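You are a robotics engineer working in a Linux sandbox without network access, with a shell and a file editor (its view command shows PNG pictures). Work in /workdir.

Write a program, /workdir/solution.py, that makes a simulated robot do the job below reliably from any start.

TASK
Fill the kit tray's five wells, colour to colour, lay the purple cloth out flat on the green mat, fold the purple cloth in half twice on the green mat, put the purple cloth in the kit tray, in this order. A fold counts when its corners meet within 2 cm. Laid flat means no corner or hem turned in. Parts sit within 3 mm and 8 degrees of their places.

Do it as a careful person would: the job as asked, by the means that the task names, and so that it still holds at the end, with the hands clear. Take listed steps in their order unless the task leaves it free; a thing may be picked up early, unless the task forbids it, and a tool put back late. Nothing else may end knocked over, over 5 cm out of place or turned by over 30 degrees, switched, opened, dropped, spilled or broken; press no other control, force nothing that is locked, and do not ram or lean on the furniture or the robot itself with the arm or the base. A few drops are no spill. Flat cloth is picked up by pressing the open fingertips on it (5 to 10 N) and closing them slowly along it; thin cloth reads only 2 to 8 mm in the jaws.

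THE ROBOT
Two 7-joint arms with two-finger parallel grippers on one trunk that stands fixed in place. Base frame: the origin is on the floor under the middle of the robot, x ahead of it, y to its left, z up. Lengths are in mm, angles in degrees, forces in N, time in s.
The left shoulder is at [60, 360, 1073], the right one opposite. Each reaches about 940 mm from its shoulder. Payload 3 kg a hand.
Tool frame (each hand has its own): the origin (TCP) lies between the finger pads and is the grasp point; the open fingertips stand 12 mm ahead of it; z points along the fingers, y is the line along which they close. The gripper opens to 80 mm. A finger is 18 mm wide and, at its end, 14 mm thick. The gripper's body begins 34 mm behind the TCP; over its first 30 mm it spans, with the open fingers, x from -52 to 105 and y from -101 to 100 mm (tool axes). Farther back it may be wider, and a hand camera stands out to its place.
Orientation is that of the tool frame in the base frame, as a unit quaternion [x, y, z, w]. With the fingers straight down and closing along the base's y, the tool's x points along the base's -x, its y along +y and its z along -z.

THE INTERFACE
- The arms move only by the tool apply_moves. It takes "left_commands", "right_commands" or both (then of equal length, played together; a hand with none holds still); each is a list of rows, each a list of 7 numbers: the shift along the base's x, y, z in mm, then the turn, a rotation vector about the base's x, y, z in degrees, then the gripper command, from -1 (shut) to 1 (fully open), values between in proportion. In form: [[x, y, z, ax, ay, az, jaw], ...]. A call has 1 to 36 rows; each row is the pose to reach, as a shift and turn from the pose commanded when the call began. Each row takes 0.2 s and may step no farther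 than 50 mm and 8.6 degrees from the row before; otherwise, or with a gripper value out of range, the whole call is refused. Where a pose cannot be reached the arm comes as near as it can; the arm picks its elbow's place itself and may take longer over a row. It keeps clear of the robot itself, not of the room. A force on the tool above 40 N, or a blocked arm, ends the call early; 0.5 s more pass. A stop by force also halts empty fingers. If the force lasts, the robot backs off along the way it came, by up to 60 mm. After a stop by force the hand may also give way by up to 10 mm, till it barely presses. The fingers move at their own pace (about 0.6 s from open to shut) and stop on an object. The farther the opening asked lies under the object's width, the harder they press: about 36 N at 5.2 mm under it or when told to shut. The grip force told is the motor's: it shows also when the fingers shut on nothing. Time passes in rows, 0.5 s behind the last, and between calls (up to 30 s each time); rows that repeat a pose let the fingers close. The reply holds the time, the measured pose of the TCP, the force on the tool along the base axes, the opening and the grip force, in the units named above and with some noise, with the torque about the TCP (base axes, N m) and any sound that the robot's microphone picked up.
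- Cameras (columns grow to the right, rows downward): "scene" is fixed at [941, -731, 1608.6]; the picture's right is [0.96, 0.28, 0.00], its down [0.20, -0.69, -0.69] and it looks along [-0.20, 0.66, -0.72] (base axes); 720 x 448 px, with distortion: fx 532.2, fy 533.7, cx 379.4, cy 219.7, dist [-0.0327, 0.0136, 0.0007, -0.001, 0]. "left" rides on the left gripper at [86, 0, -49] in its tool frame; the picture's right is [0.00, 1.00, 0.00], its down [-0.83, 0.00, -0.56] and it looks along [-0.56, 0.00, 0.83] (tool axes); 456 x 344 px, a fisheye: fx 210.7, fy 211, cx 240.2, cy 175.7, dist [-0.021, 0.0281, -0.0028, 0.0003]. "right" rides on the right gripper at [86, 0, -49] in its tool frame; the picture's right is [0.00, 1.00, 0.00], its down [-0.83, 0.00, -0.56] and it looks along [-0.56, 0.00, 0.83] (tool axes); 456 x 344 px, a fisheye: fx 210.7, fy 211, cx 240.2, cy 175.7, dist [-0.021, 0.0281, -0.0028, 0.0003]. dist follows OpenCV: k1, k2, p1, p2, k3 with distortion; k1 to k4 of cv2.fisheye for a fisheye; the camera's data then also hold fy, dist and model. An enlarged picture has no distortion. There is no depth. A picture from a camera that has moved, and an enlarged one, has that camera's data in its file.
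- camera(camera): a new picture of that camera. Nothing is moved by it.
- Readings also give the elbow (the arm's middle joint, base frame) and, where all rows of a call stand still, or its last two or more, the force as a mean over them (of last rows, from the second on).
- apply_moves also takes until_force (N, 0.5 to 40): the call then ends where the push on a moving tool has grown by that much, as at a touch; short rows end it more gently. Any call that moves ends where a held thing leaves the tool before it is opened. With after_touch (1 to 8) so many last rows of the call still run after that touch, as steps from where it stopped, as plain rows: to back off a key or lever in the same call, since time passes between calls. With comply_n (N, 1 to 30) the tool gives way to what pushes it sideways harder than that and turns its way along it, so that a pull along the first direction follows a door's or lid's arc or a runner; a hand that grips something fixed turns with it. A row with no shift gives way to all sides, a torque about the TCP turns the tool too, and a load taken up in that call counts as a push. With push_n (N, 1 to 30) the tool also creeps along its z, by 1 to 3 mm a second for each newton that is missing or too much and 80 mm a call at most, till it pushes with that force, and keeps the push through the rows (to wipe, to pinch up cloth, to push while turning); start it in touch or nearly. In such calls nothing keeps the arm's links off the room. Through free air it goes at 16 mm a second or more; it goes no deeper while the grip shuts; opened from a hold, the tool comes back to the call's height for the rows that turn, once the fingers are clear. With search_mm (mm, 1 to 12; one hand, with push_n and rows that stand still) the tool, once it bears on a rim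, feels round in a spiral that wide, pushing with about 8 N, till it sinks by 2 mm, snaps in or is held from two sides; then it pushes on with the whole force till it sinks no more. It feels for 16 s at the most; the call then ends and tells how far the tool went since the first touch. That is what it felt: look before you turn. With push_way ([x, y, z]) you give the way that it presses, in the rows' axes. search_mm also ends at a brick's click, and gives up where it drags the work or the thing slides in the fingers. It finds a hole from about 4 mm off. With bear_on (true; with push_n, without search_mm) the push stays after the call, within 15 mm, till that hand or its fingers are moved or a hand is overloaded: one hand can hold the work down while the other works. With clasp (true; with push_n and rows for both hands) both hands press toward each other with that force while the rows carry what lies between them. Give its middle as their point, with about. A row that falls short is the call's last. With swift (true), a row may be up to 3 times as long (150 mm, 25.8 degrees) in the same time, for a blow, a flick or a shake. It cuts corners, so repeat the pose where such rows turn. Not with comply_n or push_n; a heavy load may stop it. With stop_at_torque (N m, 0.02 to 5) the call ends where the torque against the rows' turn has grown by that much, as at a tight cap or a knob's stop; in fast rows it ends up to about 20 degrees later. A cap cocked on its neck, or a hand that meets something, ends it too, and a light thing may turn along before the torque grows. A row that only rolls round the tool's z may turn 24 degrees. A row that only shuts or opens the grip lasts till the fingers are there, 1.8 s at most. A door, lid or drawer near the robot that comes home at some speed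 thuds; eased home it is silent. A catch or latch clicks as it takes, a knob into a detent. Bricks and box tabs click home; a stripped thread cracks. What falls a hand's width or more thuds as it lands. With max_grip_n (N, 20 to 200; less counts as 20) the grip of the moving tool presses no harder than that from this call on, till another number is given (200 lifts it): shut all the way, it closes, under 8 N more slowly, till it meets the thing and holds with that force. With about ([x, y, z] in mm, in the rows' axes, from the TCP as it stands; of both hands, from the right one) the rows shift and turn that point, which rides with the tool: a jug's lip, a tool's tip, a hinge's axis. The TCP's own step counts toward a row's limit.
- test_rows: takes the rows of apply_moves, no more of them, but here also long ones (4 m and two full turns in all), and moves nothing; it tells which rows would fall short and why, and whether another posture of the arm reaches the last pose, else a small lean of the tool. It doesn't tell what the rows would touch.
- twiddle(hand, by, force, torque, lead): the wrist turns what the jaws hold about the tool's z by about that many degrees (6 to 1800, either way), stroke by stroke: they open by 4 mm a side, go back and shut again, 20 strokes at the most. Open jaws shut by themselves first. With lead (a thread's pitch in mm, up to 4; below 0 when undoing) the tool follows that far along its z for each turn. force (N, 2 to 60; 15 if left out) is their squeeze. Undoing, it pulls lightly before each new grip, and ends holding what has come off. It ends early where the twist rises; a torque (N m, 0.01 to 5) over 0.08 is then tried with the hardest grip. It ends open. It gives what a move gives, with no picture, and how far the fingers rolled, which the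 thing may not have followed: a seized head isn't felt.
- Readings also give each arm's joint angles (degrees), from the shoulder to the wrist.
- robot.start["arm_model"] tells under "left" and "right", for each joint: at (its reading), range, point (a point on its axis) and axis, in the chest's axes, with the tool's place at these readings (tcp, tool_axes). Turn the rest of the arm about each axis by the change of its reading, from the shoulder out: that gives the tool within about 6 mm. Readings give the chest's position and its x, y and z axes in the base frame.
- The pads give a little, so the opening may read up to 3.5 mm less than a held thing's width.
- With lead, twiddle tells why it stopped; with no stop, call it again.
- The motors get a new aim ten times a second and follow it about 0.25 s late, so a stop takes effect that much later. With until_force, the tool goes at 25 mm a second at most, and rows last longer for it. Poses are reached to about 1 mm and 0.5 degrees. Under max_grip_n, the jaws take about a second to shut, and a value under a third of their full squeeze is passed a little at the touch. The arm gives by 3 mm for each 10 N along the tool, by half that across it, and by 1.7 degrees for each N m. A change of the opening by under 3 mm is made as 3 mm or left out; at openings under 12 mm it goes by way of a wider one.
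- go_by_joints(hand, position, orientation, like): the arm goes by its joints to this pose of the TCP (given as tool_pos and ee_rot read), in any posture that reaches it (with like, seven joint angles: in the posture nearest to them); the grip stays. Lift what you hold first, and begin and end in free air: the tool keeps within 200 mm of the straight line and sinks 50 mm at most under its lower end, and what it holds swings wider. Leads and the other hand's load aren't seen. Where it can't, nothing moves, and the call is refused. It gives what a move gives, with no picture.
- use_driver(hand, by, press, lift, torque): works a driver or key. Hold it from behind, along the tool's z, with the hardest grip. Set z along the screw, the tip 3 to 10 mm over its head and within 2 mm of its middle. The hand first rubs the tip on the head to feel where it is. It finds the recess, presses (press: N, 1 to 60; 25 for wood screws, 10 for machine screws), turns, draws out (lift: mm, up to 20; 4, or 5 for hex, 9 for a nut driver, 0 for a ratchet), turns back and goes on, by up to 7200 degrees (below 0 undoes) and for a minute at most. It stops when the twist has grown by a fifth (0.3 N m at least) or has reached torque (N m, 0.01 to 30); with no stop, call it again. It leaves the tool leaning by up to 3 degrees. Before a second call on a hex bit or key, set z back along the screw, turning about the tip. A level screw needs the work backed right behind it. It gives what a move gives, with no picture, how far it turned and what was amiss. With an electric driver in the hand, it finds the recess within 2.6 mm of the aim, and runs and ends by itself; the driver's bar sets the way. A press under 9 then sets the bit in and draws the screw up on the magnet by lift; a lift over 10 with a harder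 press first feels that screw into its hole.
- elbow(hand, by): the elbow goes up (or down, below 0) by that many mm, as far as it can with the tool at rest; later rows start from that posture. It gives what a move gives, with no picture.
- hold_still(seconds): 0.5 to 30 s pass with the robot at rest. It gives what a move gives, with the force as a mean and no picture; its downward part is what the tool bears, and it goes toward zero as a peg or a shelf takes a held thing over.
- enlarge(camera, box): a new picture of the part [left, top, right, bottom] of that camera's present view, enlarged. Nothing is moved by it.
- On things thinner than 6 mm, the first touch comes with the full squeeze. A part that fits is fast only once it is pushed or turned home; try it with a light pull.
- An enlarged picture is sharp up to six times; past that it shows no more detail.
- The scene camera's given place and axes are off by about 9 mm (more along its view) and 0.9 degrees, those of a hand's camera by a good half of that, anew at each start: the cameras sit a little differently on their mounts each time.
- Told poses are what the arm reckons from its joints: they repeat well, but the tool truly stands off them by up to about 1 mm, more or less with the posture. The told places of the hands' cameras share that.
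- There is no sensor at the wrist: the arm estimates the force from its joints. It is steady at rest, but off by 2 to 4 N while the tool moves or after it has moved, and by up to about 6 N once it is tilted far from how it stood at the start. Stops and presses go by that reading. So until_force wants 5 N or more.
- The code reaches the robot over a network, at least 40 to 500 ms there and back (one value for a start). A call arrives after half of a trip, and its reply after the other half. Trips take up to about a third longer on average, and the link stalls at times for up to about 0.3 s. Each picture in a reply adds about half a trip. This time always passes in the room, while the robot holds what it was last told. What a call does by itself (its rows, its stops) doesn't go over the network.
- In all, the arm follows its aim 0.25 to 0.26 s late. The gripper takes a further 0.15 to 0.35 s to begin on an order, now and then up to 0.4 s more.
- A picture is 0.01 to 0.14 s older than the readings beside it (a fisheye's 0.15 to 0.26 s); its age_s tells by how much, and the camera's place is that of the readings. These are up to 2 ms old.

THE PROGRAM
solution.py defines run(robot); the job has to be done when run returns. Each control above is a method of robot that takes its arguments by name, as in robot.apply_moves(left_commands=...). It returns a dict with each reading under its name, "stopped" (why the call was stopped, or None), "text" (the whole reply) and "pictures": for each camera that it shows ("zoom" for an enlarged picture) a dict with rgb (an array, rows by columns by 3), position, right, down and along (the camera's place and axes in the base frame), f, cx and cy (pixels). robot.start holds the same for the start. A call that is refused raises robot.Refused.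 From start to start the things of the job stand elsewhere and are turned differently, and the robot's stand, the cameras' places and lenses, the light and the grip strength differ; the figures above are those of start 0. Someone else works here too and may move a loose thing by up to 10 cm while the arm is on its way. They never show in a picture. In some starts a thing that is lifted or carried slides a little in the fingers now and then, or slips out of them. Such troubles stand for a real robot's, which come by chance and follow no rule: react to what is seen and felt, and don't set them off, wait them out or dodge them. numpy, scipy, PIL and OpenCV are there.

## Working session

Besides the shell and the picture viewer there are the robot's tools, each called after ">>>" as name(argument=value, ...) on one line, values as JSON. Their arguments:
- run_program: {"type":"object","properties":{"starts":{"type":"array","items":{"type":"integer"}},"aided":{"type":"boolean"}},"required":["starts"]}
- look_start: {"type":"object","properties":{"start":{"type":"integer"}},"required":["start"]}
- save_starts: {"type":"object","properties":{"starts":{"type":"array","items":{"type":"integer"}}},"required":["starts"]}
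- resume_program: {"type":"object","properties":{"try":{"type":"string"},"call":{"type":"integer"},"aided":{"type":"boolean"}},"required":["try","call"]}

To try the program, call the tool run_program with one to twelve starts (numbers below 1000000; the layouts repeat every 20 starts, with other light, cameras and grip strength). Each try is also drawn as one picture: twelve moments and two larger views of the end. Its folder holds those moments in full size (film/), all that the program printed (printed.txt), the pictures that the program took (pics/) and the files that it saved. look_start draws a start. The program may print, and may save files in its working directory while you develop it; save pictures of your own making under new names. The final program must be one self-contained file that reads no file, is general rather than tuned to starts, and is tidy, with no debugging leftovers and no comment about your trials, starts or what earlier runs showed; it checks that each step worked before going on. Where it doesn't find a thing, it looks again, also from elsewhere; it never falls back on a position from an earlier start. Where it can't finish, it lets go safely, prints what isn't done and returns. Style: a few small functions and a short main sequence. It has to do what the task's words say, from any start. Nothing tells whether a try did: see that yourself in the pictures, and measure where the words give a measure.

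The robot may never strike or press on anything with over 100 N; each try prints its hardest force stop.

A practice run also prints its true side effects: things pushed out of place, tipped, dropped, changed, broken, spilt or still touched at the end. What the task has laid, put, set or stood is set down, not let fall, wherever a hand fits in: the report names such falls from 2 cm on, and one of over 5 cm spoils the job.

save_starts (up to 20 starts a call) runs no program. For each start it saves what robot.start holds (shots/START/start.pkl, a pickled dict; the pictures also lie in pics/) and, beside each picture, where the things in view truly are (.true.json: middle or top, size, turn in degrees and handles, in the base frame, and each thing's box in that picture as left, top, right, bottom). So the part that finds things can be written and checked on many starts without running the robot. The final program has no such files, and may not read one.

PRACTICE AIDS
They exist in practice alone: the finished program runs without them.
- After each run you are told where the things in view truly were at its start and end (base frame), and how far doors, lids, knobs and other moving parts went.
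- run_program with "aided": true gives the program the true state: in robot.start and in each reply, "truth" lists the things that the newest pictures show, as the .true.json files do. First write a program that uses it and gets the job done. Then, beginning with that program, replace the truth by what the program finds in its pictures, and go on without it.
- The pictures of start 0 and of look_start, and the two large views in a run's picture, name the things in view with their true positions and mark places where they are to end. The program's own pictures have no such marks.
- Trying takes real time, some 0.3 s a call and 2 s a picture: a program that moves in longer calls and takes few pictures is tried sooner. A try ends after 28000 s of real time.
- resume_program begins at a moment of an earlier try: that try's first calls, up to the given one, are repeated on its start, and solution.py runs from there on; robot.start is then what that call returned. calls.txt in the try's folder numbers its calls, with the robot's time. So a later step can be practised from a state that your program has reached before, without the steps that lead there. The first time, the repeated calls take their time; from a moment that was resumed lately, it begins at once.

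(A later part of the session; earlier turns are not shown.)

```bash
cd /workdir && cat dev/b_parts.py
```

```text
# ---------------------------------------------------------------- the tray

# A part is a solid of revolution. Its coloured pieces and its dark top are convex lists of (height, radius).
# It is gripped at the height grip with the hand leaning by tilt, and goes in after the parts named in after.
Part = namedtuple("Part", "colour side ring grip tilt after pieces top")
PARTS = [
    Part("green", -14, 20.35, 40, 36, (), [[(0, 17.7), (31, 18.1), (44.5, 18.1), (46, 16.5)]], []),
    Part("orange", 75, 23.25, 46, 40, (), [[(0, 20), (25, 21), (48, 16), (59, 6)]], [(59, 5.6), (88, 2)]),
    Part("blue", 29, 17.3, 65, 36, ("green", "orange"),
         [[(0, 14.7), (28, 15.1), (68, 15.1), (74, 9.3)], [(74, 9.3), (100, 9.3)]], []),
    Part("red", -85, 10.35, 46, 30, (), [[(0, 7.9), (50, 8)]], [(50.5, 7.3), (64, 7.3), (66, 5)]),
    Part("yellow", -53, 13.35, 70, 32, ("green", "red"), [[(0, 10.9), (50, 10.9), (55, 9)]],
         [(55, 8.5), (76, 12), (83, 9)]),
]
FLOOR, RING, WALL = 4.0, 21.0, 26.0  # heights in the tray over the table


class Tray(Frame):
    """Its x runs from the cloth's compartment to the row of wells."""

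    def well(self, part):
        return self.place(95.75, part.side)

    def walls(self):
        return self._replace(size=(256, 208)).border()


def search_tray(view, z, low, high, grain=1.5):
    """Slides and turns the pattern of five coloured rings over that part of the table."""
    grid = np.stack(np.meshgrid(np.arange(low[0], high[0], grain), np.arange(low[1], high[1], grain)), -1)
    r = np.hypot(*np.mgrid[-20:21, -20:21]) * grain
    fits = []
    for part in PARTS:
        ring, beside = abs(r - part.ring) < 1.6, abs(abs(r - part.ring) - 5.5) < 1.0
        found = view.sample(view.mask(part.colour), at_height(grid, z))
        fit = cv2.filter2D(found, -1, np.float32(ring / ring.sum() - beside / beside.sum()))
        fits.append(cv2.dilate(np.maximum(fit, 0), np.ones((2, 2))))
    best = (0.0, None)
    for yaw in np.arange(-180.0, 180.0, 2.0):
        shifts = [np.c_[np.eye(2), -part.side * toward(yaw + 90) / grain] for part in PARTS]
        score = sum(cv2.warpAffine(fit, shift, fit.shape[::-1]) for fit, shift in zip(fits, shifts))
        if score.max() > max(best[0], 1.0):
            row = grid[np.unravel_index(score.argmax(), score.shape)]
            best = (score.max(), Tray(row - 95.75 * toward(yaw), yaw))
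    return best[1]


def ring_centre(view, part, guess, z):
    """The middle of a well's ring near guess, or None where no whole ring shows."""
    rgb, centre = view.colours(), np.array(guess, float)
    chroma = (rgb.max(2) - rgb.min(2)) * cv2.dilate(view.mask(part.colour), np.ones((5, 5)))
    spokes = toward(np.arange(0, 360, 7.5))
    for span in (7.0, 4.0, 3.0):
        radii = part.ring + np.linspace(-span, span, 41)
        weight = view.sample(chroma, at_height(centre + spokes[:, None] * radii[:, None], z))
        weight = np.maximum(weight - 0.5 * weight.max(1, keepdims=True), 0)
        seen = weight.max(1) > 0.015
        if seen.sum() < 30:
            return None
        ridge = centre + spokes[seen] * (weight[seen] @ radii / weight[seen].sum(1))[:, None]
        fit = least_squares(lambda p: dist(ridge, p[:2]) - p[2], [*centre, part.ring], loss="cauchy", f_scale=0.3)
        centre = fit.x[:2]
    return centre if np.sum(abs(fit.fun) < 0.4) > 28 and abs(fit.x[2] / part.ring - 1) < 0.15 else None


def frame_wells(rig, hand, tray):
    return rig.zoom(hand, at_height(tray.place(np.array([60, 60, 130, 130]), np.array([-110, 110] * 2)),
                                    rig.table + RING))


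def find_tray(rig):
    """Looks for the tray from one place after another."""
    for eye in ([720, -160], [680, 40], [740, -380], [560, -160]):
        rig.go("right", rig.eye_pose("right", np.r_[eye, rig.table + 340], rig.radial("right", eye)), rest=1)
        rig.balance("right")
        low, high = np.add(eye, [-200, -260]), np.add(eye, [300, 260])
        view = rig.zoom("right", at_height([low, high], rig.table))
        tray = search_tray(view, rig.table + RING, low, high)
        if tray:
            return tray
    raise Trouble("the kit tray was not found")


def calibrate(rig, hand, tray, poses):
    """Fits the camera's mount, the table's height and the tray's place to views of the rings from those poses."""
    shots = []
    for pose in poses:
        rig.go(hand, pose, rest=1)
        if hand == "left" and not shots:
            rig.balance(hand)
        view, z = frame_wells(rig, hand, tray), rig.table + RING
        near = search_tray(view, z, tray.place(95.75, 0) - 130, tray.place(95.75, 0) + 130)
        rings = [(part, ring_centre(view, part, near.well(part), z)) for part in PARTS] if near else []
        rings = [(part, centre) for part, centre in rings if centre is not None]
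        if len(rings) >= 4:
            shots.append((view.pic, [part for part, _ in rings], view.pixels(at_height([c for _, c in rings], z))))

    def misses(p):
        model = Tray(p[7:9], p[9])
        gaps = [View(pic, p[:6], 1).on_plane(px, p[6] + RING)[:, :2] - [model.well(part) for part in parts]
                for pic, parts, px in shots]
        return np.r_[np.concatenate(gaps).ravel() / 0.3, p[:3] / 4, p[3:6] / 0.5]

    if len(shots) < 3:
        return None
    fit = least_squares(misses, np.r_[np.zeros(6), rig.table, tray.middle, tray.yaw])
    log("calib", hand, fit.x, np.abs(fit.fun[:-6]).max() * .3, len(shots))  #D
    if np.abs(fit.fun[:-6]).max() > 5:
        return None
    rig.mount[hand], rig.table = fit.x[:6], fit.x[6]
    return Tray(fit.x[7:9], fit.x[9])


def measure_tray(rig):
    """Finds the tray and calibrates both hands' cameras on it."""
    for _ in range(3):
        tray = find_tray(rig)
        for hand, other, side in (("left", "right", -1), ("right", "left", 1)):
            rig.park(other)
            row = at_height(tray.place(95.75, 0), rig.table)
            out = rig.radial(hand, row)
            poses = [rig.eye_pose(hand, row + np.r_[-back * toward(out + side * turn), height], out + side * turn, tilt)
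                     for back, height, turn, tilt in ((70, 310, 0, 55), (45, 250, 40, 28), (25, 230, 0, 22),
                                                      (55, 230, -35, 44))]
            tray = calibrate(rig, hand, tray, poses)
            if not tray:
                rig.park(hand)
                break
        else:
            return tray
    raise Trouble("the tray's wells could not be measured")


# ---------------------------------------------------------------- seeing the parts

Stance = namedtuple("Stance", "foot axis")
STANDING, LYING, HELD = (20, 20, 0.2, 0.1, 0.1, 0.1), (20, 20, 0.2, 0.1, 0.1, 30), (3, 3, 0.1, 3, 3, 0.1)


def skin(profile, stance, count=32):
    """Points on the circles of a profile."""
    side = unit(np.cross(stance.axis, [0.31, 0.57, 0.76]))
    spokes = toward(np.arange(count) * 360 / count) @ [side, np.cross(stance.axis, side)]
    return np.vstack([stance.foot + height * stance.axis + radius * spokes for height, radius in profile])


def whole_profile(part):
    return np.array(sum(part.pieces, []) + part.top, float)


def outside(view, profile, stance, px):
    """By how many pixels px lie outside the outline of a convex piece."""
    points = view.pixels(skin(profile, stance))
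    hull = points[cv2.convexHull(np.float32(points), returnPoints=False)[:, 0]]
    normals = unit((np.roll(hull, -1, 0) - hull) @ [[0, -1], [1, 0]] + 1e-9)
    return (px @ normals.T - (hull * normals).sum(1)).max(1)


def outside_colour(view, part, stance, px):
    gap = np.min([outside(view, piece, stance, px) for piece in part.pieces], axis=0)
    hides = part.top and (view.origin - stance.foot) @ stance.axis > part.top[0][0]
    return np.maximum(gap, -outside(view, part.top, stance, px)) if hides else gap


def part_mask(view, part):
    return cv2.morphologyEx(view.mask("pot" if part.colour == "green" else part.colour), cv2.MORPH_OPEN,
                            np.ones((3, 3)))


def fit_part(view, part, blob, guess, slack):
    """Fits a part's outline to a patch of its colour. slack: how far it may shift (mm) and turn (degrees)."""
    inner = 1.0 if slack is HELD else 0.5  # the table's glare eats into the patch: an inner rim counts for less
    px, slack = rim_of(blob), np.array(slack, float)
    px = px[np.all((px > 1) & (px < view.size - 2), axis=1)]
    px = px[::max(1, len(px) // 200)]
    pivot = guess.foot + part.grip * guess.axis
    grain = (pivot - view.origin) @ view.axes[:, 2] / view.K[0, 0]

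    def stance(p):
        axis = Rotation.from_rotvec(p[3:] * slack[3:], degrees=True).apply(guess.axis)
        return Stance(pivot + p[:3] * slack[:3] - part.grip * axis, axis)

    def misses(p, scale):
        gap = (outside_colour(view, part, stance(p), px) + 0.5) * grain / scale
        return np.r_[np.where(gap > 0, 1, -inner) * np.sqrt(np.log1p(gap ** 2)), p]

    p = np.zeros(6)
    for scale in (4.0, 1.5, max(0.4, grain)):
        p = least_squares(misses, p, args=(scale,), max_nfev=15).x
    return stance(p)


def agreement(view, part, patches, stance):
    """How well one of the patches fills the outline of a part with that stance, from 0 to 1."""
    box = view.pixels(skin(whole_profile(part), stance))
    low, high = np.clip([box.min(0), box.max(0) + 1], 0, view.size).astype(int)
    px = np.mgrid[low[0]:high[0], low[1]:high[1]].reshape(2, -1).T
    px = px[outside_colour(view, part, stance, px) < 0.5]
    shared = [int(patch[px[:, 1], px[:, 0]].sum()) for patch in patches]
    return max([both / (len(px) + int(patch.sum()) - both) for both, patch in zip(shared, patches)], default=0)


def likely_stances(view, part, patches, table):
    """How the part could stand or lie on the table to give one of these patches."""
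    length, radius = np.max(sum(part.pieces, []), axis=0)
    for patch in patches:
        px = np.argwhere(patch)[:, ::-1]
        spots = view.on_plane(px, table + radius)
        if radius < 2 * dist(spots, spots.mean(0)).max() < 4 * length:
            foot = at_height(view.on_plane(px.mean(0), table + 0.6 * length)[0], table)
            yield fit_part(view, part, patch, Stance(foot, UP), STANDING)
            axis = np.linalg.svd(spots - spots.mean(0), full_matrices=False)[2][0]
            for way in (axis, -axis):
                yield fit_part(view, part, patch, Stance(spots.mean(0) - way * length / 2, way), LYING)


def survey(rig, parts):
    """Where the loose parts are: a stance counts once it fits the pictures from two places."""
    seen, guesses, found = {p.colour: [] for p in parts}, {p.colour: [] for p in parts}, {}
    for eye, target in (([790, -110], [610, -160]), ([730, -330], [610, -170]), ([700, 60], [620, -120]),
                        ([600, -200], [770, -160]), ([620, 0], [770, -100]), ([560, -420], [720, -400]),
                        ([700, -560], [720, -380]), ([600, 60], [720, 120])):
        eye, target = np.r_[eye, rig.table + 270], np.r_[target, rig.table]
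        heading = rig.radial("right", eye)
        lean = np.degrees(np.arctan2((target - eye)[:2] @ toward(heading), 270))
        rig.go("right", rig.eye_pose("right", eye, heading, np.clip(LOOK_DOWN + lean + 12, 8, 55)), rest=1)
        view = rig.zoom("right", [around(target + [0, y, 0], 100) for y in (-130, 0, 130)])
        for part in (part for part in parts if part.colour not in found):
            patches = blobs(part_mask(view, part))[:5]
            seen[part.colour].append((view, patches))
            guesses[part.colour] += likely_stances(view, part, patches, rig.table)
            scores = [sorted([0] + [agreement(v, part, ps, guess) for v, ps in seen[part.colour]])[-2:]
                      for guess in guesses[part.colour]]
            best = max(zip(scores, guesses[part.colour]), key=lambda pair: np.prod(pair[0]), default=None)
            if best and best[0][0] > 0.45 and best[0][1] > 0.6:
                found[part.colour] = best[1]
        if len(found) == len(parts):
            break
    return found


def refit(rig, part, guess, slack):
    """A close look at a part that is thought to have that stance."""
    view = rig.zoom("right", [around(guess.foot + h * guess.axis, r + 12) for h, r in whole_profile(part)])
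    wanted = np.zeros(view.size[::-1], np.uint8)
    cv2.fillConvexPoly(wanted, cv2.convexHull(np.int32(view.pixels(skin(whole_profile(part), guess)))), 1)
    blob = max(blobs(part_mask(view, part)), key=lambda b: np.sum(b & wanted), default=None)
    if blob is None or not np.any(blob & wanted):
        return guess, 0.0
    stance = fit_part(view, part, blob, guess, slack)
    log("refit", part.colour, stance.foot - guess.foot, stance.axis, agreement(view, part, [blob], stance)); sketch(view, part, stance, blob)  #D
    return stance, agreement(view, part, [blob], stance)


# ---------------------------------------------------------------- moving the parts

def home(rig, tray, part):
    return Stance(at_height(tray.well(part), rig.table + FLOOR), UP)


def solid_points(part, stance):
    heights, radii = whole_profile(part).T
    steps = np.linspace(0, heights[-1], 12)
    return skin(list(zip(steps, np.interp(steps, heights, radii))) + [(heights[-1], 0)], stance, 12)


def obstacles(rig, tray, stances, without):
    solids = [solid_points(part, stances[part.colour]) for part in PARTS
              if part.colour in stances and part is not without]
    return np.vstack(solids + [at_height(tray.walls(), rig.table + WALL)])


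def clearance(pose, points):
    """The least gap between the hand at that pose and those points."""
    local = attitude(*pose[3:6]).inv().apply(points - pose[:3])
    local[:, 1] = abs(local[:, 1])
    gap = pose[6] / 2
    boxes = np.array([[[-9, gap, -10], [9, gap + 14, 12]], [[-11, gap, -34], [11, gap + 28, -10]],
                      [[-52, -1, -160], [105, 101, -34]]])
    over = np.maximum(boxes[:, :1] - local, local - boxes[:, 1:])
    return np.min(dist(np.maximum(over, 0), 0) + np.minimum(over.max(-1), 0))


def grips(rig, point, tilt, opening, points):
    """Poses at that point with their clearance from the points, the best first."""
    out = rig.radial("right", point)
    poses = [np.r_[point, out + turn, tilt, CAMERA_AHEAD["right"], opening] for turn in range(-130, 51, 5)]
    poses = [pose for pose in poses if rig.spare_reach("right", pose) > 6]
    gaps = [min(clearance(raised(pose, rise), points) for rise in (0, 15, 30, 50)) for pose in poses]
    return sorted(zip(poses, gaps), key=lambda found: 0.03 * abs(found[0][3] - out) - min(found[1], 12))


def grip_width(part):
    heights, radii = whole_profile(part).T
    return 2 * np.interp(np.linspace(part.grip - 12, part.grip + 6, 7), heights, radii).max()


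def plan_move(rig, tray, stances, part):
    """The poses to take a standing part and to put it in its well, and the clearance where it is taken."""
    points, width = obstacles(rig, tray, stances, part), grip_width(part)
    puts = grips(rig, home(rig, tray, part).foot + part.grip * UP, part.tilt, width + 9, points)
    for take, gap in grips(rig, stances[part.colour].foot + part.grip * UP, part.tilt, width + 16, points)[:12]:
        for put, _ in puts[:5:2]:
            if rig.can_reach("right", raised(take, 100), take, raised(take, 100), raised(put, 60), put):
                return gap, part, take, put
    return -np.inf, part, None, None


def carry_rise(part, take, put, points):
    """The least lift at which the hand and the part pass over everything on the way."""
    for rise in range(40, 130, 10):
        poses = np.linspace(raised(take, rise), np.r_[put[:2], take[2] + rise, put[3:]], 25)[:-5]
        under = [points[dist(points[:, :2], pose[:2]) < part.ring + 10, 2].max(initial=0) for pose in poses]
        if max(under) < take[2] - part.grip + rise - 14 and min(clearance(pose, points) for pose in poses) > 10:
            break
    return rise


def pick(rig, part, stance, pose):
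    """Grips a standing part; tells whether it is in the fingers."""
    if rig.go("right", np.r_[pose[:2] + 35 * toward(pose[3]), rig.table + 150, pose[3:6], 80], rest=1):
        return False
    seen, quality = refit(rig, part, stance, STANDING)
    if quality < 0.4 or dist(seen.foot, stance.foot) > 6:
        return False
    point = at_height(seen.foot, rig.table + part.grip)
    if not (rig.go("right", np.r_[at_height(point, rig.table + 135), pose[3:]], point + 25 * UP, step=35)
            or rig.go("right", point, step=12)):
        rig.jaws(["right"], 0, rows=7, max_grip_n=25)
        if abs(rig.width("right") - grip_width(part)) < 7:
            return True
    rig.jaws(["right"], pose[6])
    rig.go("right", at_height(rig.at("right"), rig.table + 160), step=30)
    return False


def let_go(rig):
    rig.jaws(["right"], rig.width("right") + 9)
    back = rig.at("right") + np.r_[-30 * toward(rig.angles["right"][0]), 50]
    rig.go("right", back, at_height(back, rig.table + 170), step=25)


def insert(rig, tray, part):
    """Sets the held part into its well, by the seen places of its foot and of the ring; tells whether it sat down."""
    z, well, drop = rig.table + RING, tray.well(part), part.grip
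    for _ in range(6):
        rig.go("right", at_height(well - 65 * toward(tray.yaw), z + 25 + drop), rest=1)
        if rig.width("right") < 5:
            return False
        held, quality = refit(rig, part, Stance(rig.at("right") - drop * UP, UP), HELD)
        heading, tilt, _ = rig.angles["right"]
        lean = np.degrees(np.arcsin(held.axis[:2] @ toward(heading)))
        if abs(lean) > 4:
            rig.go("right", np.r_[rig.at("right"), heading, tilt + lean])
            continue
        foot = held.foot - rig.at("right")
        ring = ring_centre(rig.zoom("right", around(at_height(well, z), 40)), part, well, z)
        log("ring", ring, well, "foot", foot, held.axis)  #D
        if quality < 0.5 or ring is None:
            return False
        rig.go("right", at_height(ring, z + 25) - foot, at_height(ring, z + 18) - foot, step=25, rest=1)
        rig.go("right", at_height(ring, rig.table + FLOOR - 6) - foot, step=5, until_force=7)
        depth = z - (rig.at("right") + foot)[2]
        log("depth", depth)  #D
        if depth > 6:
            let_go(rig)
            return True
        drop += max(0.0, -1 - depth)  # it stands on the rim, which shows how far it hangs from the fingers
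        rig.go("right", rig.at("right") + 25 * UP, step=15)
    return False


def put_back(rig, take):
    if rig.width("right") > 5:
        rig.go("right", at_height(rig.at("right"), take[2] + 120), np.r_[raised(take, 120)[:6], 0], raised(take, 25)[:3])
        rig.go("right", raised(take, -5)[:3], step=5, until_force=6)
    let_go(rig)


def fill_wells(rig):
    tray = measure_tray(rig)
    seated = {}
    for _ in range(8):
        todo = [part for part in PARTS if part.colour not in seated]
        if not todo:
            return tray
        stances = {**survey(rig, todo), **seated}
        plans = [(-np.inf, None, None, None)]
        for part in todo:
            if part.colour in stances and stances[part.colour].axis[2] < 0.9:
                raise Trouble(f"{part.colour} lies")
            if part.colour in stances and all(c in seated for c in part.after) and plans[-1][0] < 4:
                plans.append(plan_move(rig, tray, stances, part))
        gap, part, take, put = max(plans, key=lambda plan: plan[0])
        log("plan", part and part.colour, take, gap, put)  #D
        if part and pick(rig, part, stances[part.colour], take):
            take = rig.pose("right")
            rise = carry_rise(part, take, put, obstacles(rig, tray, stances, part))
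            log("rise", rise)  #D
            rig.go("right", raised(take, rise), np.r_[put[:2] - 65 * toward(tray.yaw), take[2] + rise, put[3:6]], step=30)
            if insert(rig, tray, part):
                seated[part.colour] = home(rig, tray, part)
            else:
                put_back(rig, take)
    raise Trouble("the wells are not all filled")
```

```bash
cd /workdir && cat dev/c_cloth.py
```

```text
# ---------------------------------------------------------------- seeing the cloth

CLOTH, MAT = np.array([290.0, 290.0]), np.array([680.0, 700.0])
CREASE = 6.0  # what a fold's round takes off the half length


def look_over(rig, hand, centre, radius):
    """A picture of the table round centre, from straight above or as nearly so as the arm reaches."""
    out = rig.radial(hand, centre)
    pose = rig.eye_pose(hand, at_height(centre, rig.table + max(270, 1.55 * radius)), out, 20)
    pose[:2] += 1.2 * min(0, rig.spare_reach(hand, pose) - 20) * toward(out)
    rig.go(hand, np.r_[pose, 80], rest=1)
    return rig.zoom(hand, at_height(centre + radius * toward(np.arange(0, 360, 45)), rig.table))


def outline(rig, view, colour):
    """The rim of the largest patch of a colour on the table, a point every 2 mm, and where the picture cuts it."""
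    patches = blobs(cv2.morphologyEx(view.mask(colour), cv2.MORPH_CLOSE, np.ones((5, 5))), 1500)
    if not patches:
        return np.zeros((0, 2)), np.zeros(0, bool)
    px = rim_of(patches[0])
    rim = gaussian_filter1d(view.on_plane(px, rig.table + 2)[:, :2], 1.0, axis=0, mode="wrap")
    along = np.cumsum(dist(rim, np.roll(rim, 1, 0)))
    keep = np.searchsorted(along, np.arange(0, min(along[-1], 8000), 2.0))
    return rim[keep], np.any((px[keep] < 1) | (px[keep] > view.size - 2), axis=1)


def see_cloth(rig, centre, radius):
    """The cloth's whole outline; it is looked for round centre first."""
    places = [(centre, radius), (centre, 280)] + [(np.array([720.0, y]), 280) for y in (-350, 200, -80)]
    for _ in range(8):
        centre, radius = places.pop(0)
        hand, other = HANDS if centre[1] > -20 else HANDS[::-1]
        rig.park(other)
        view = look_over(rig, hand, centre, radius)
        rim, cut = outline(rig, view, "purple")
        osave(rig, view, "see", centre, radius, lines=[rim] if len(rim) else [])  #D
        if len(rim) and not cut.any():
            return rim
        if len(rim):
            places.insert(0, ((rim.min(0) + rim.max(0)) / 2, min(radius + 60, 300)))
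        if not places:
            break
    raise Trouble("the purple cloth was not found")


def fit_frame(rim, guess):
    """The rectangle that most of the rim lies on. A side that does not show is placed by the guessed size."""
    def misses(p, scale):
        gap = np.max(abs(Frame(p[:2], p[2]).local(rim)) - p[3:] / 2, axis=1) / scale
        return np.r_[np.sign(gap) * np.sqrt(np.log1p(gap ** 2)), (p[3:] - guess.size) / 8]

    p = np.r_[guess.middle, guess.yaw, guess.size]
    for scale in (15.0, 5.0, 2.0):
        p = least_squares(misses, p, args=(scale,), max_nfev=30).x
    return Frame(p[:2], p[2], p[3:])


def see_sheet(rig, bench, expected):
    """The cloth as a rectangle, and its rim as far as it lies on the table."""
    rim = see_cloth(rig, expected.middle, dist(expected.size, 0) / 2 + 35)
    rim = rim[bench.local(rim)[:, 0] > 12]
    if len(rim) < 50:
        raise Trouble("the purple cloth is not on the table")
    middle, size, angle = cv2.minAreaRect(np.float32(rim))
    turns = 2 if np.ptp(expected.size) > 80 else 4  # how often in a full turn it looks the same
    angle += 90 * (np.argmax(size) != np.argmax(expected.size))
    sheet = fit_frame(rim, Frame(middle, expected.yaw + wrap(turns * (angle - expected.yaw)) / turns, expected.size))
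    log("sheet", sheet.middle, sheet.yaw, sheet.size, sheet.corners().astype(int).tolist())  #D
    return sheet, rim


def shortfall(bench, rim, points):
    """How far the rim stays from those of the points that lie on the table."""
    return dist(points[:, None], rim).min(1) * (bench.local(points)[:, 0] > 15)


def sharp_corners(rim, leg=22):
    """The rim's corners as (flaw, tip, inward bearing); two straight hems at a right angle have the least flaw."""
    turning = np.sign(cv2.contourArea(np.float32(rim), oriented=True))
    steps = np.arange(len(rim))[:, None], np.arange(1, leg + 1)
    back, ahead = (rim[(steps[0] + way * steps[1]) % len(rim)] - rim[:, None] for way in (-1, 1))
    back, ahead = (hem[..., 0] + 1j * hem[..., 1] for hem in (back, ahead))
    angle = turning * np.angle(back[:, -1] * ahead[:, -1].conj(), deg=True) % 360
    bend = sum(abs((hem * np.exp(-1j * np.angle(hem[:, -1:]))).imag).max(1) for hem in (back, ahead))
    flaw = bend + abs(angle - 90) / 8
    inward = np.angle(ahead[:, -1], deg=True) + turning * angle / 2
    found = np.flatnonzero((flaw == minimum_filter1d(flaw, leg, mode="wrap")) & (angle < 165))
    return [(flaw[i], rim[i], inward[i]) for i in sorted(found, key=flaw.__getitem__)]


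# ---------------------------------------------------------------- holding the cloth by a hem

SKEW = {"left": -35.0, "right": 10.0}  # the hands point inward, so that they fit side by side
HANDS_APART, OVERHANG = 118.0, 24.0
LEVEL_ARM = {"left": [50, 45, -45, 140, 130, 50, -50], "right": [12, 51, 36, 112, -117, 51, 44]}


def hem_pose(hand, tip, heading, dip, opening):
    """One finger over the other, pointing along heading and down by dip, with the lower one's end at tip."""
    turn = attitude(heading, 90 - dip, -90) * Rotation.from_euler("y", -SKEW[hand], degrees=True)
    heading, upright, roll = turn.as_euler("ZYZ", degrees=True)
    return np.r_[tip - turn.apply([0, opening / 2, 12]), heading, 180 - upright, roll, opening]


def trace(rig, spots, heading, way, **options):
    """Moves each hand's lower fingertip through (ahead of its spot, over the table, dip, opening)."""
    return rig.move({hand: [hem_pose(hand, at_height(spot + ahead * toward(heading), rig.table + height), heading, *rest)
                            for ahead, height, *rest in way] for hand, spot in spots.items()}, **options)


def go_before_edge(rig, bench, spots, opening):
    for hand in HANDS:
        if hand not in spots:
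            rig.park(hand)
    for hand, spot in spots.items():
        aside = spot + Frame(0, bench.yaw).place(-60, 80 if hand == "left" else -150)
        rig.swing(hand, hem_pose(hand, at_height(aside, rig.table + 190), bench.yaw, 45, 0), LEVEL_ARM[hand])
    trace(rig, spots, bench.yaw, [(-60, 90, 40, opening)])


def find_bench(rig):
    """Axes from the table's edge, which is felt for, along the mat's right side."""
    rig.park("right")
    for centre in ([680.0, 160], [680.0, -20], [640.0, 340]):
        rim, cut = outline(rig, look_over(rig, "left", np.array(centre), 260), "green")
        if np.sum(~cut) > 200:
            mat = fit_frame(rim[~cut], Frame(rim.min(0) + MAT / 2, 0.0, MAT))
            corner = mat.corners()[0]
            log("mat", mat, corner)  #D
            if dist(rim[~cut], corner).min() < 15:
                break
    else:
        raise Trouble("the green mat was not found")
    bench = Frame(corner, mat.yaw)
    spots = {"right": bench.place(0, 100)}
    go_before_edge(rig, bench, spots, 0)
    trace(rig, spots, bench.yaw, [(-60, 30, 30, 0)])
    free = not trace(rig, spots, bench.yaw, [(-55, -18, 30, 0)], step=5, until_force=7)
    felt = free and trace(rig, spots, bench.yaw, [(5, -18, 30, 0)], step=3, until_force=6)
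    edge = bench.local(rig.at("right") + rig.turn("right").apply([[0, -14, 12], [0, 14, 12]]))[:, 0].max()
    log("edge", edge, bench.place(edge, 0), free, felt)  #D
    trace(rig, spots, bench.yaw, [(-60, -18 if free else 30, 30, 0), (-60, 170, 45, 0)])
    if not felt:
        raise Trouble("the table's edge was not found")
    log_bench(Frame(bench.place(edge, 0), mat.yaw))  #D
    return Frame(bench.place(edge, 0), mat.yaw)


def holding(rig, hands):
    return all(rig.width(hand) > 1.1 for hand in hands)


def scoop(rig, bench, sides):
    """Grips the hem that hangs over the table's edge, from below. Gives each hand's spot, or None where one missed."""
    spots = {hand: bench.place(-4 - 9 * abs(np.sin(np.radians(SKEW[hand]))), y) for hand, y in sides.items()}
    go_before_edge(rig, bench, spots, 60)
    if not trace(rig, spots, bench.yaw, [(-55, -28, 30, 60), (0, -32, 30, 60)], step=20):
        trace(rig, spots, bench.yaw, [(0, 0, 30, 60)], step=10, rest=1)
        trace(rig, spots, bench.yaw, [(0, 0, 30, 0)], step=5, rest=3, max_grip_n=200)
        for h in spots: hsnap(rig, h, "shut")  #D
        if holding(rig, spots):
            return spots
        trace(rig, spots, bench.yaw, [(0, 0, 30, 30)], step=5, rest=2)
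    trace(rig, spots, bench.yaw, [(-60, -10, 30, 30), (-60, 170, 45, 30)], step=20)
    rig.park(*HANDS)
    return None


def set_down(rig, spots, heading, height, dip):
    """Lays the held hem back from the hanging cloth onto the spots, lets go and draws the fingers off it."""
    trace(rig, spots, heading, [(75, height + 78, 80, 0), (30, height + 36, 72, 0), (7, height + 12, dip + 2, 0),
                                (0, height, dip, 0)], step=15, rest=2)
    trace(rig, spots, heading, [(0, height, dip, 18)], step=4, rest=2)
    back = 42 * toward(dip)
    trace(rig, spots, heading, [(-back[0], height + back[1], dip, 18), (-50, height + 90, dip, 18)], step=12)
    trace(rig, spots, heading, [(-70, 180, dip, 18)])
    rig.park(*HANDS)


# ---------------------------------------------------------------- working the cloth from above

def pressing(force):
    return dict(push_n=force, push_way=[0, 0, -1])


def upright(rig, hand, point, yaw, most_tilt=0):
    """Fingers down at point, closing across yaw; they lean outward only as far as the reach asks."""
    out = rig.radial(hand, point)
    roll = wrap(out - yaw - 0.3 * CAMERA_AHEAD[hand]) + 0.3 * CAMERA_AHEAD[hand]
    tilt = next((t for t in range(0, most_tilt, 2) if rig.spare_reach(hand, np.r_[point, out, t, 0]) > 15), most_tilt)
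    return np.r_[point, out, tilt, roll]


def touch_down(rig, hand, pose):
    """Comes down on the cloth at a pose; tells whether the fingers got there."""
    stopped = rig.go(hand, raised(pose, 90), raised(pose, 45))
    return not stopped and rig.go(hand, raised(pose, -6), step=5, until_force=5) and dist(rig.at(hand), pose[:3]) < 25


def shove(rig, sheet, goal):
    """Presses on the cloth near its leading side and slides it, flat as it is, to goal. Gives its likely place."""
    lead = np.clip(70 * unit(sheet.local(goal.middle) + 1e-6), -abs(sheet.size / 2 - 70), abs(sheet.size / 2 - 70))
    start, end, turn = sheet.place(*lead), goal.place(*lead), goal.yaw - sheet.yaw
    pose = np.r_[start, rig.table + 14, rig.radial("left", start), 0, min(165, 165 + turn), 80]
    down = touch_down(rig, "left", pose)
    if down:
        rig.go("left", np.r_[end, rig.at("left")[2], pose[3:5], pose[5] - turn], step=10, **pressing(8))
    rig.go("left", rig.at("left") + 20 * UP, rig.at("left") + 90 * UP, step=25)
    return goal._replace(size=sheet.size) if down else sheet


def bring(rig, bench, sheet, goal, within):
    """Slides the cloth until its corners are seen that near to those of goal."""
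    for _ in range(4):
        if dist(sheet.corners(), goal._replace(size=sheet.size).corners()).max() < within:
            return sheet
        sheet = see_sheet(rig, bench, shove(rig, sheet, goal))[0]._replace(size=sheet.size)
    raise Trouble("the purple cloth would not slide into place")


def iron(rig, tip, outward):
    """Unrolls a corner that should reach to tip: one finger holds the cloth while the other strokes it outward."""
    way = toward(outward)
    roll = 90 if abs(wrap(outward - rig.radial("left", tip))) < 90 else -90
    heading = rig.radial("left", tip) + wrap(outward - rig.radial("left", tip))
    roll += 360 * (rig.radial("left", tip) - heading + roll < -100)
    if touch_down(rig, "left", np.r_[tip - 67 * way, rig.table + 13, heading, 5, roll, 0]):
        pose = rig.pose("left")
        rows = [pose + np.r_[w / 2 * way, w / 23, 0, 0, 0, w] for w in (12, 20, 28, 36, 43, 50, 50, 50)]
        rig.play({"left": rows}, **pressing(4))
        rig.play({"left": [np.r_[rig.at("left"), heading, 0, roll, 50]] * 10}, **pressing(10))
    rig.go("left", rig.at("left") + 80 * UP, step=25)


def plan_pinch(rig, bench, rim, points, inside, opening):
    """The hand, tip and pose for the best corner of the cloth that can be pinched."""
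    for flaw, tip, inward in sharp_corners(rim):
        spot = at_height(tip + inside * toward(inward), rig.table + 13)
        for hand, side in (("left", -90), ("right", 90)):
            pose = np.r_[upright(rig, hand, spot, inward + side), opening]
            if (min(bench.local([tip, spot[:2]])[:, 0]) > 14 and rig.spare_reach(hand, pose) > 8
                    and abs(pose[5] - 0.3 * CAMERA_AHEAD[hand]) < 145 and clearance(pose, points) > 8):
                log("corner", flaw, tip, inward, hand, pose)  #D
                return hand, tip, inward, pose
    raise Trouble("no corner of the purple cloth is in reach")


def pinch_corner(rig, bench, near, points):
    """Pinches the cloth up just inside a corner; gives the hand and the corner's inward bearing."""
    for inside, opening in ((31, 30), (35, 38), (40, 46), (35, 38), (45, 60)):
        rim = see_cloth(rig, near, 230)
        near = rim.mean(0)
        hand, tip, inward, pose = plan_pinch(rig, bench, rim, points, inside, opening)
        rig.park(HANDS[hand == "left"])
        rig.go(hand, raised(pose, 130), rest=1)
        view = rig.zoom(hand, around(at_height(tip, rig.table), 70))
        rim = outline(rig, view, "purple")[0]
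        osave(rig, view, "corner", tip, 80, marks=[tip], lines=[rim] if len(rim) else [])  #D
        if not len(rim) or dist(rim, tip).min() > 15:
            continue
        for _, seen, way in sharp_corners(rim):
            if dist(seen, tip) < 15 and abs(wrap(way - inward)) < 20:
                pose[:2], pose[5] = seen + inside * toward(way), pose[5] - wrap(way - inward)
                log("refined", seen, way)  #D
                break
        if touch_down(rig, hand, pose):
            pose = rig.pose(hand)
            widths = np.r_[np.linspace(opening, 0, opening // 4 + 1), 0, 0, 0]
            rig.play({hand: [np.r_[pose[:6], w] for w in widths]}, max_grip_n=200, **pressing(7))
        rig.go(hand, rig.at(hand) + np.r_[25 * toward(inward), 100], step=30)
        if rig.opening[hand] == 0 and holding(rig, [hand]):
            return hand
    raise Trouble("the purple cloth could not be pinched up")


# Ways to drag the hanging cloth over the table's edge: bench x, bench y, height, bearing of the pull.
DRAGS = {"left": [(-80, 210, 430, 0), (-90, 210, 200, 0), (-60, 210, 21, 0), (40, 210, 21, 0), (280, 210, 21, 0)],
         "right": [(-80, -110, 440, 0), (-100, 90, 210, 0), (-90, 190, 90, 0), (-60, 280, 26, 0), (40, 280, 26, 0),
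                   (90, 275, 28, -15), (160, 205, 26, -40), (220, 130, 24, -48)]}


def spread(rig, bench, near, points):
    """Lifts the cloth by a corner and draws it low over the table's edge, which opens it out."""
    hand = pinch_corner(rig, bench, near, points)
    side = bench.yaw + (90 if hand == "right" else -90)
    x, y = bench.local(rig.at(hand))
    steps = [(x + 15, y, 260, None), (min(x, 150), y, 440, 0)] + DRAGS[hand]
    way = [upright(rig, hand, at_height(bench.place(x, y), rig.table + z), side + pull, 46) if pull is not None
           else at_height(bench.place(x, y), rig.table + z) for x, y, z, pull in steps]
    low = next(k for k, step in enumerate(steps) if step[2] < 50)
    stopped = rig.go(hand, *way[:2], step=30)
    if not stopped and holding(rig, [hand]):
        stopped = rig.go(hand, *way[2:low + 1], step=30, rest=3) or rig.go(hand, *way[low + 1:], step=13)
    log("spread", stopped)  #D
    rig.jaws([hand], 20)
    rig.go(hand, rig.at(hand) + 30 * UP, step=15)
    rig.go(hand, at_height(rig.at(hand), max(rig.at(hand)[2], rig.table + 170)))


# ---------------------------------------------------------------- the cloth's steps

def lay_flat(rig, bench, near, points):
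    """Ends with the cloth seen lying open and square on the mat."""
    goal = Frame(bench.place(175, 200), bench.yaw, CLOTH)
    for _ in range(4):
        spread(rig, bench, near, points)
        sheet, strokes = goal._replace(middle=bench.place(120, 200)), 0
        for _ in range(7):
            sheet, rim = see_sheet(rig, bench, goal._replace(middle=sheet.middle))
            near, border, corners = rim.mean(0), sheet.border(), sheet.corners()
            hems = shortfall(bench, rim, border[dist(border[:, None], corners).min(1) > 75])
            curls = shortfall(bench, rim, corners)
            for flaw, tip, _ in sharp_corners(rim):
                curls[(dist(corners, tip) < 18) & (flaw < 6)] = 0
            log("flat?", hems.max(), shortfall(bench, rim, corners), curls); truth()  #D
            if hems.max() > 14 or sheet.size.min() < 0.92 * CLOTH.min() or (curls.max() > 10 and strokes > 2):
                break
            if curls.max() > 10:
                iron(rig, corners[curls.argmax()], bearing(corners[curls.argmax()] - sheet.middle))
                strokes += 1
            elif bench.local(corners)[:, 0].min() < 20 or dist(corners, goal.corners()).max() > 30:
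                sheet = shove(rig, sheet, goal)
            else:
                return sheet
    raise Trouble("the purple cloth does not lie flat")


def take_hem(rig, bench, sheet):
    """Slides the cloth's near hem out over the table's edge and grips it with a hand at each corner."""
    goal = Frame(bench.place(sheet.size[0] / 2 - OVERHANG, 130 + sheet.size[1] / 4), bench.yaw)
    inset = min(19.0, (sheet.size[1] - HANDS_APART) / 2)
    for _ in range(3):
        sheet = bring(rig, bench, sheet, goal._replace(middle=goal.place(55, 0)), 45)
        sheet = bring(rig, bench, sheet, goal, 5)
        right, left = bench.local(sheet.corners()[[0, 3]])[:, 1]
        spots = scoop(rig, bench, {"left": left - inset, "right": right + inset})
        if spots:
            return sheet, spots
        sheet = see_sheet(rig, bench, sheet)[0]._replace(size=sheet.size)
    raise Trouble("the purple cloth's hem could not be gripped")


def laid_corner(rig, hand, guess, outward):
    """The corner of the cloth's laid half near guess, as the holding hand's camera sees it."""
    view = rig.zoom(hand, around(at_height(guess, rig.table), 60))
    rim, cut = outline(rig, view, "purple")
    osave(rig, view, "laid", guess, 80, marks=[guess], lines=[rim] if len(rim) else [])  #D
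    rim = rim[~cut & (dist(rim, guess) < 55)]
    if not len(rim):
        return None
    reach = rim @ toward(outward)
    return rim[reach > reach.max() - 2].mean(0)


def fold(rig, bench, sheet):
    """Lifts the near hem, lays the far half down nearer and then the held half back on it. Gives the folded cloth."""
    sheet, spots = take_hem(rig, bench, sheet)
    trace(rig, spots, bench.yaw, [(-2, 30, 50, 0), (-9, 70, 72, 0), (-19, 130, 84, 0), (-34, 300, 86, 0)], step=25, rest=2)
    trace(rig, spots, bench.yaw, [(-34, 220, 86, 0), (75, 195, 85, 0), (175, 195, 80, 0), (175, 145, 80, 0)], step=20, rest=2)
    held = dict(zip(("right", "left"), sheet.corners()[[0, 3]]))
    shifts = {}
    for hand, spot in spots.items():
        guess = held[hand] + 80 * toward(bench.yaw)
        corner = laid_corner(rig, hand, guess, bench.yaw + (135 if hand == "left" else -135))
        shifts[hand] = Frame(held[hand], bench.yaw).local(guess if corner is None else corner)
        log("laid", hand, corner, held[hand], spot, shifts[hand])  #D
    across = np.mean([shift[1] for shift in shifts.values()])
    spots = {hand: Frame(spot, bench.yaw).place(shifts[hand][0] + 2, across) for hand, spot in spots.items()}
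    kept = holding(rig, spots)
    set_down(rig, spots, bench.yaw, 23, 62)
    size = np.array([sheet.size[0] / 2 - CREASE, sheet.size[1]])
    folded, rim = see_sheet(rig, bench, Frame(np.mean(list(spots.values()), 0) + 50 * toward(bench.yaw), bench.yaw, size))
    log("folded", kept, folded.size - size, np.ptp(folded.local(rim), axis=0) - size, shortfall(bench, rim, folded.corners()), shortfall(bench, rim, folded.border()).max()); truth()  #D
    return folded


def stow(rig, bench, tray, packet):
    """Carries the folded cloth by the side where its hems meet and lays it in the tray's compartment."""
    packet, spots = take_hem(rig, bench, packet)
    trace(rig, spots, bench.yaw, [(-2, 30, 50, 0), (0, 70, 72, 0), (5, 130, 84, 0), (25, 220, 86, 0)], step=25, rest=2)
    snap(rig, "lifted", [560, 160], 120, 250)  #D
    goal = Frame(tray.place(-31, 0), wrap(4 * tray.yaw) / 4, packet.size)
    spots = {hand: goal.place(*packet.local(spot)) for hand, spot in spots.items()}
    trace(rig, spots, goal.yaw, [(80, 220, 86, 0), (115, 165, 82, 0)], step=25, rest=2)
    snap(rig, "over", [750, -110], 120, 200)  #D
    trace(rig, spots, goal.yaw, [(110, 130, 80, 0)], step=12)
    set_down(rig, spots, goal.yaw, 27, 64)
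    packet, rim = see_sheet(rig, bench, goal)
    log("stowed", tray.local(rim).min(0), tray.local(rim).max(0)); truth()  #D


def pack_cloth(rig, tray):
    bench = find_bench(rig)
    points = obstacles(rig, tray, {part.colour: home(rig, tray, part) for part in PARTS}, None)
    sheet = lay_flat(rig, bench, tray.place(0, -240), points)
    strip = fold(rig, bench, sheet)
    packet = fold(rig, bench, Frame(strip.middle, strip.yaw - 90, strip.size[::-1]))
    stow(rig, bench, tray, packet)
```

```bash
cd /workdir && cat dev/z_dev.py; echo ------; cat dev/m.py; echo ------; cat dev/m_r.py; echo -----; cat dev/mk.sh dev/w.sh dev/c.sh; echo ----; cat dev/mkres.py; echo ----; cat dev/dsheet.py
```

```text
# ---- dev only
import time, pickle
np.set_printoptions(precision=2, suppress=True, linewidth=220)
_L = open("log.txt", "w", buffering=1); _N = [0]; _T = {}
def log(*a):
    print(*[round(float(v), 2) if isinstance(v, (float, np.floating)) else v for v in a], file=_L)
def save(name, rgb):
    _N[0] += 1; cv2.imwrite(f"d{_N[0]:03d}_{name}.jpg", np.ascontiguousarray(rgb[..., ::-1])); log("saved", f"d{_N[0]:03d}_{name}")
def sketch(view, part, stance, blob):
    im = np.array(view.pic["rgb"]).copy()
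    for p in rim_of(blob).astype(int): im[p[1], p[0]] = (255, 0, 255)
    for pr in part.pieces + ([part.top] if part.top else []):
        cv2.polylines(im, [cv2.convexHull(np.int32(view.pixels(skin(pr, stance)) * 16))], True, (255, 255, 255), 1, cv2.LINE_AA, 4)
    save(part.colour, im)
class Spy:
    def __init__(s, robot): s.r = robot; s.start = robot.start; s.Refused = robot.Refused; s.n = 0
    def __getattr__(s, name):
        def call(**kw):
            t = time.time(); r = getattr(s.r, name)(**kw); s.n += 1
            for th in r.get("truth", []) or []: _T[th["name"] + ("_top" if "top" in th else "")] = th
            if "t" in r:
                hs = [h for h in HANDS if h + "_commands" in kw] or HANDS
                extra = [k for k in r if k not in s.start and "stops so far" not in k and "joints allow" not in k and "mean force" not in k and k != "truth"]
                log(f"#{s.n} t={r['t']} ({time.time()-t:.0f}s) {name}", {k: v for k, v in kw.items() if k not in ("left_commands", "right_commands", "push_way", "like", "orientation", "position")} or "",
                    *[f"{h[0]}:{r[h+'_tool_pos']} F{r[h+'_force']} w{r[h+'_width']} g{r[h+'_finger_force']} q{[int(v) for v in r[h+'_joint angles']]} e{[int(v) for v in r[h+'_elbow']]}" for h in hs], (r["stopped"] or "")[:90], {k[:22]: str(r[k])[:90] for k in extra} or "")
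            elif name == "test_rows":
                if "every row" not in r["text"]: log(f"#{s.n}", r["text"][:200])
            return r
        return call
def truth():
    t = _T.get("purple cloth")
    if t: log("TRUTH", np.array(t["own_corners"]).astype(int).tolist(), t["top_z"], t["lies_open"], "gaps", [int(dist(t["own_corners"][a], t["own_corners"][b])) for a, b in ((0, 1), (2, 3), (0, 3), (1, 2), (0, 2), (1, 3))])
    return t
def resume(robot, rolls=(180, -180)):
    spy = Spy(robot)
    st = dict(robot.start)
    if "t" not in st: st.update(spy.hold_still(seconds=0.5))
    d = RES[min(RES, key=lambda t: abs(t - st["t"]))]; spy.n += d["call"]
    pics = {h: spy.camera(camera=h)["pictures"][h] for h in HANDS}
    st.update(pictures=pics, arm_model={"left": {"point": [[60, 360, 0]]}, "right": {"point": [[60, -360, 0]]}})
    st.setdefault("chest position", [0.2, 0.1, 1072.9])
    spy.start = st
    rig = Rig(spy)
    for h, roll in zip(HANDS, rolls):
        rig.angles[h] = rig.read_angles(h, np.array([0., 20, roll]))
        if rig.opening[h] < 7: rig.opening[h] = 0
    tray = bench = None
    if "mount" in d:
        for h in HANDS: rig.mount[h], rig.gain[h] = np.array(d["mount"][h]), np.array(d["gain"][h])
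        rig.table = d["table"]; tray = Tray(np.array(d["tray"][0]), d["tray"][1])
        log_mount(rig, tray)
    if "bench" in d:
        bench = Frame(np.array(d["bench"][:2]), d["bench"][2]); log_bench(bench)
    log("resumed", {h: rig.pose(h) for h in HANDS})
    return rig, tray, bench
def log_mount(rig, tray):
    log("MOUNT", {h: rig.mount[h].round(2).tolist() for h in HANDS}, {h: rig.gain[h].round(3).tolist() for h in HANDS}, float(rig.table), tray)
def log_bench(bench):
    log("BENCH", [round(float(v), 2) for v in (*bench.middle, bench.yaw)])
_SC = {}
def snap(rig, name, centre=None, r=220, up=60):
    "scene-camera enlargement around a place"
    if "pic" not in _SC: _SC["pic"] = rig.robot.camera(camera="scene")["pictures"]["scene"]
    v = View(_SC["pic"], np.zeros(6), 1)
    if centre is None: centre = np.mean(_T["purple cloth"]["own_corners"], 0)
    pts = np.array([[centre[0] + a * r, centre[1] + b * r, 740 + c] for a in (-1, 1) for b in (-1, 1) for c in (0, up)])
    px = v.pixels(pts); lo = np.clip(px.min(0), 0, v.size - 30); hi = np.clip(px.max(0), lo + 30, v.size)
    rep = rig.robot.enlarge(camera="scene", box=[int(x) for x in (*lo, *hi)])
    save(name, np.array(rep["pictures"]["zoom"]["rgb"])); return truth()
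def hsnap(rig, hand, name, centre=None, r=60):
    v = rig.look(hand) if centre is None else rig.zoom(hand, around(centre, r))
    save(name, np.array(v.pic["rgb"])); return v
def corners():
    return np.array(_T["purple cloth"]["own_corners"], float)
def osave(rig, view, name, centre, r=220, marks=(), lines=()):
    "top-down picture, x up and y to the left, 50 mm ticks"
    g = 2 * r / 600
    xs, ys = centre[0] + r - np.arange(600) * g, centre[1] + r - np.arange(600) * g
    pts = at_height(np.stack(np.meshgrid(xs, ys, indexing="ij"), -1), rig.table + 1)
    px = view.pixels(pts).astype(np.float32)
    im = cv2.remap(np.array(view.pic["rgb"]), px[..., 0], px[..., 1], cv2.INTER_LINEAR)
    to = lambda p: (int((centre[1] + r - p[1]) / g), int((centre[0] + r - p[0]) / g))
    for x in range(400, 1300, 50):
        for y in range(-700, 800, 50):
            cv2.circle(im, to((x, y)), 1, (255, 255, 255), -1)
            if x % 100 == 0 and y % 100 == 0: cv2.putText(im, f"{x},{y}", to((x, y)), 0, 0.33, (255, 255, 255), 1)
    if "purple cloth" in _T:
        for i, c in enumerate(_T["purple cloth"]["own_corners"]):
            cv2.circle(im, to(c), 4, (255, 255, 0), 1); cv2.putText(im, f"c{i}", to(c), 0, 0.5, (255, 255, 0), 1)
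    for m in marks: cv2.drawMarker(im, to(m), (255, 0, 0), cv2.MARKER_CROSS, 10, 1)
    for l in lines: cv2.polylines(im, [np.int32([to(p) for p in l])], False, (0, 255, 255), 1)
    save(name, im)
def over(rig, hand, name, centre, r=220, height=330, back=60):
    out = rig.radial(hand, centre)
    eye = np.r_[np.array(centre[:2]) - back * toward(out), rig.table + height]
    rig.go(hand, np.r_[rig.eye_pose(hand, eye, out, LOOK_DOWN + 18), 80], rest=1)
    v = rig.zoom(hand, around(at_height(centre, rig.table), r)); truth()
    osave(rig, v, name, centre, r); return v
------
def run(robot):
    rig = Rig(Spy(robot))
    rig.move({h: [np.r_[PARKED[h], 80]] for h in HANDS})
    try:
        tray = fill_wells(rig)
        log("MOUNT", {h: rig.mount[h].round(2).tolist() for h in HANDS}, {h: rig.gain[h].round(3).tolist() for h in HANDS}, rig.table, tray)
        pack_cloth(rig, tray)
    except Trouble as e:
        print(e)
------
def run(robot):
    rig, tray, bench = resume(robot)
    sheet = see_sheet(rig, bench, Frame(np.array([706., 210]), 0, CLOTH))[0]; truth()
    strip = fold(rig, bench, sheet)
    packet = fold(rig, bench, Frame(strip.middle, strip.yaw - 90, strip.size[::-1]))
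    stow(rig, bench, tray, packet)
-----
cd /workdir; cat dev/a_base.py dev/b_parts.py dev/c_cloth.py dev/z_dev.py dev/r_tab.py ${1:-dev/m.py} > solution.py && python3 -c "import ast;ast.parse(open('solution.py').read())"; date
# usage: w.sh run  -> condensed log without calls
cd /workdir; grep -v -e '^#' -e MOUNT -e resumed runs/$1/log.txt | tr '\n' '|' | sed 's/saved //g; s/|d0/\nd0/g; s/  */ /g; s/\([0-9]\.[0-9]\)[0-9]/\1/g; s/, /,/g' | cut -c1-${2:-330}; echo; cat runs/$1/printed.txt | tail -5
# usage: c.sh run from to -> calls
cd /workdir; sed -n "/$2/,/$3/p" runs/$1/log.txt | sed 's/apply_moves//; s/stopped in row.*as much as was asked.*/TOUCH/; s/, /,/g; s/ q\[[^]]*\] e\[[^]]*\]//g; s/ ([0-9]*s)//; s/\([0-9]\{3\}\)\.[0-9]/\1/g' | cut -c1-${4:-220}
----
"usage: mkres.py run:call ...  -> dev/r_tab.py"
import sys, re, numpy as np
from numpy import array
tab = {}
for a in sys.argv[1:]:
    run, call = a.split(':'); call = int(call)
    t = float([l for l in open(f'runs/{run}/calls.txt') if l.split()[0] == str(call)][0].split()[1])
    L = open(f'runs/{run}/log.txt').read().split('\n')
    m = [l for l in L if l.startswith('MOUNT')]
    d = dict(call=call)
    if m:
        g = re.match(r"MOUNT (\{.*?\}) (\{.*?\}) ([\d.]+) Tray\(middle=(array\(.*?\)), yaw=(?:np.float64\()?([-\d.e]+)", m[-1])
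        d.update(mount=eval(g[1]), gain=eval(g[2]), table=float(g[3]), tray=(eval(g[4]).tolist(), float(g[5])))
    b = [l for l in L if l.startswith('BENCH')]
    if b: d['bench'] = eval(b[-1][6:])
    tab[t] = d
open('dev/r_tab.py', 'w').write(f"RES = {tab!r}\n")
print({t: d['call'] for t, d in tab.items()})
----
import sys,glob,cv2,numpy as np,os
run,cols,h=sys.argv[1],int(sys.argv[2]),int(sys.argv[3])
fs=sorted(glob.glob(f'runs/{run}*/d[0-9]*.jpg'))
if len(sys.argv)>4:
    s=sys.argv[4]
    if ':' in s: a,b=map(int,s.split(':')); fs=[f for f in fs if a<=int(os.path.basename(f)[1:4])<=b]
    elif s[0].isdigit(): fs=[f for f in fs if int(os.path.basename(f)[1:4]) in map(int,s.split(','))]
    else: fs=[f for f in fs if any(k in os.path.basename(f) for k in s.split(','))]
ims=[]
for f in fs:
    im=cv2.imread(f); k=h/max(im.shape[:2]); im=cv2.resize(im,None,fx=k,fy=k,interpolation=cv2.INTER_AREA)
    im=(255*(im/255.)**0.8).astype(np.uint8)
    c=np.zeros((h,h,3),np.uint8); c[:min(h,im.shape[0]),:min(h,im.shape[1])]=im[:h,:h]
    cv2.putText(c,f.split('start')[1].split('/')[0]+' '+os.path.basename(f)[:-4],(3,12),0,0.42,(0,255,255),1); ims.append(c)
while len(ims)%cols: ims.append(np.zeros_like(ims[0]))
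cv2.imwrite('dev/s.png',np.vstack([np.hstack(ims[i:i+cols]) for i in range(0,len(ims),cols)]))
print(len(fs))
```

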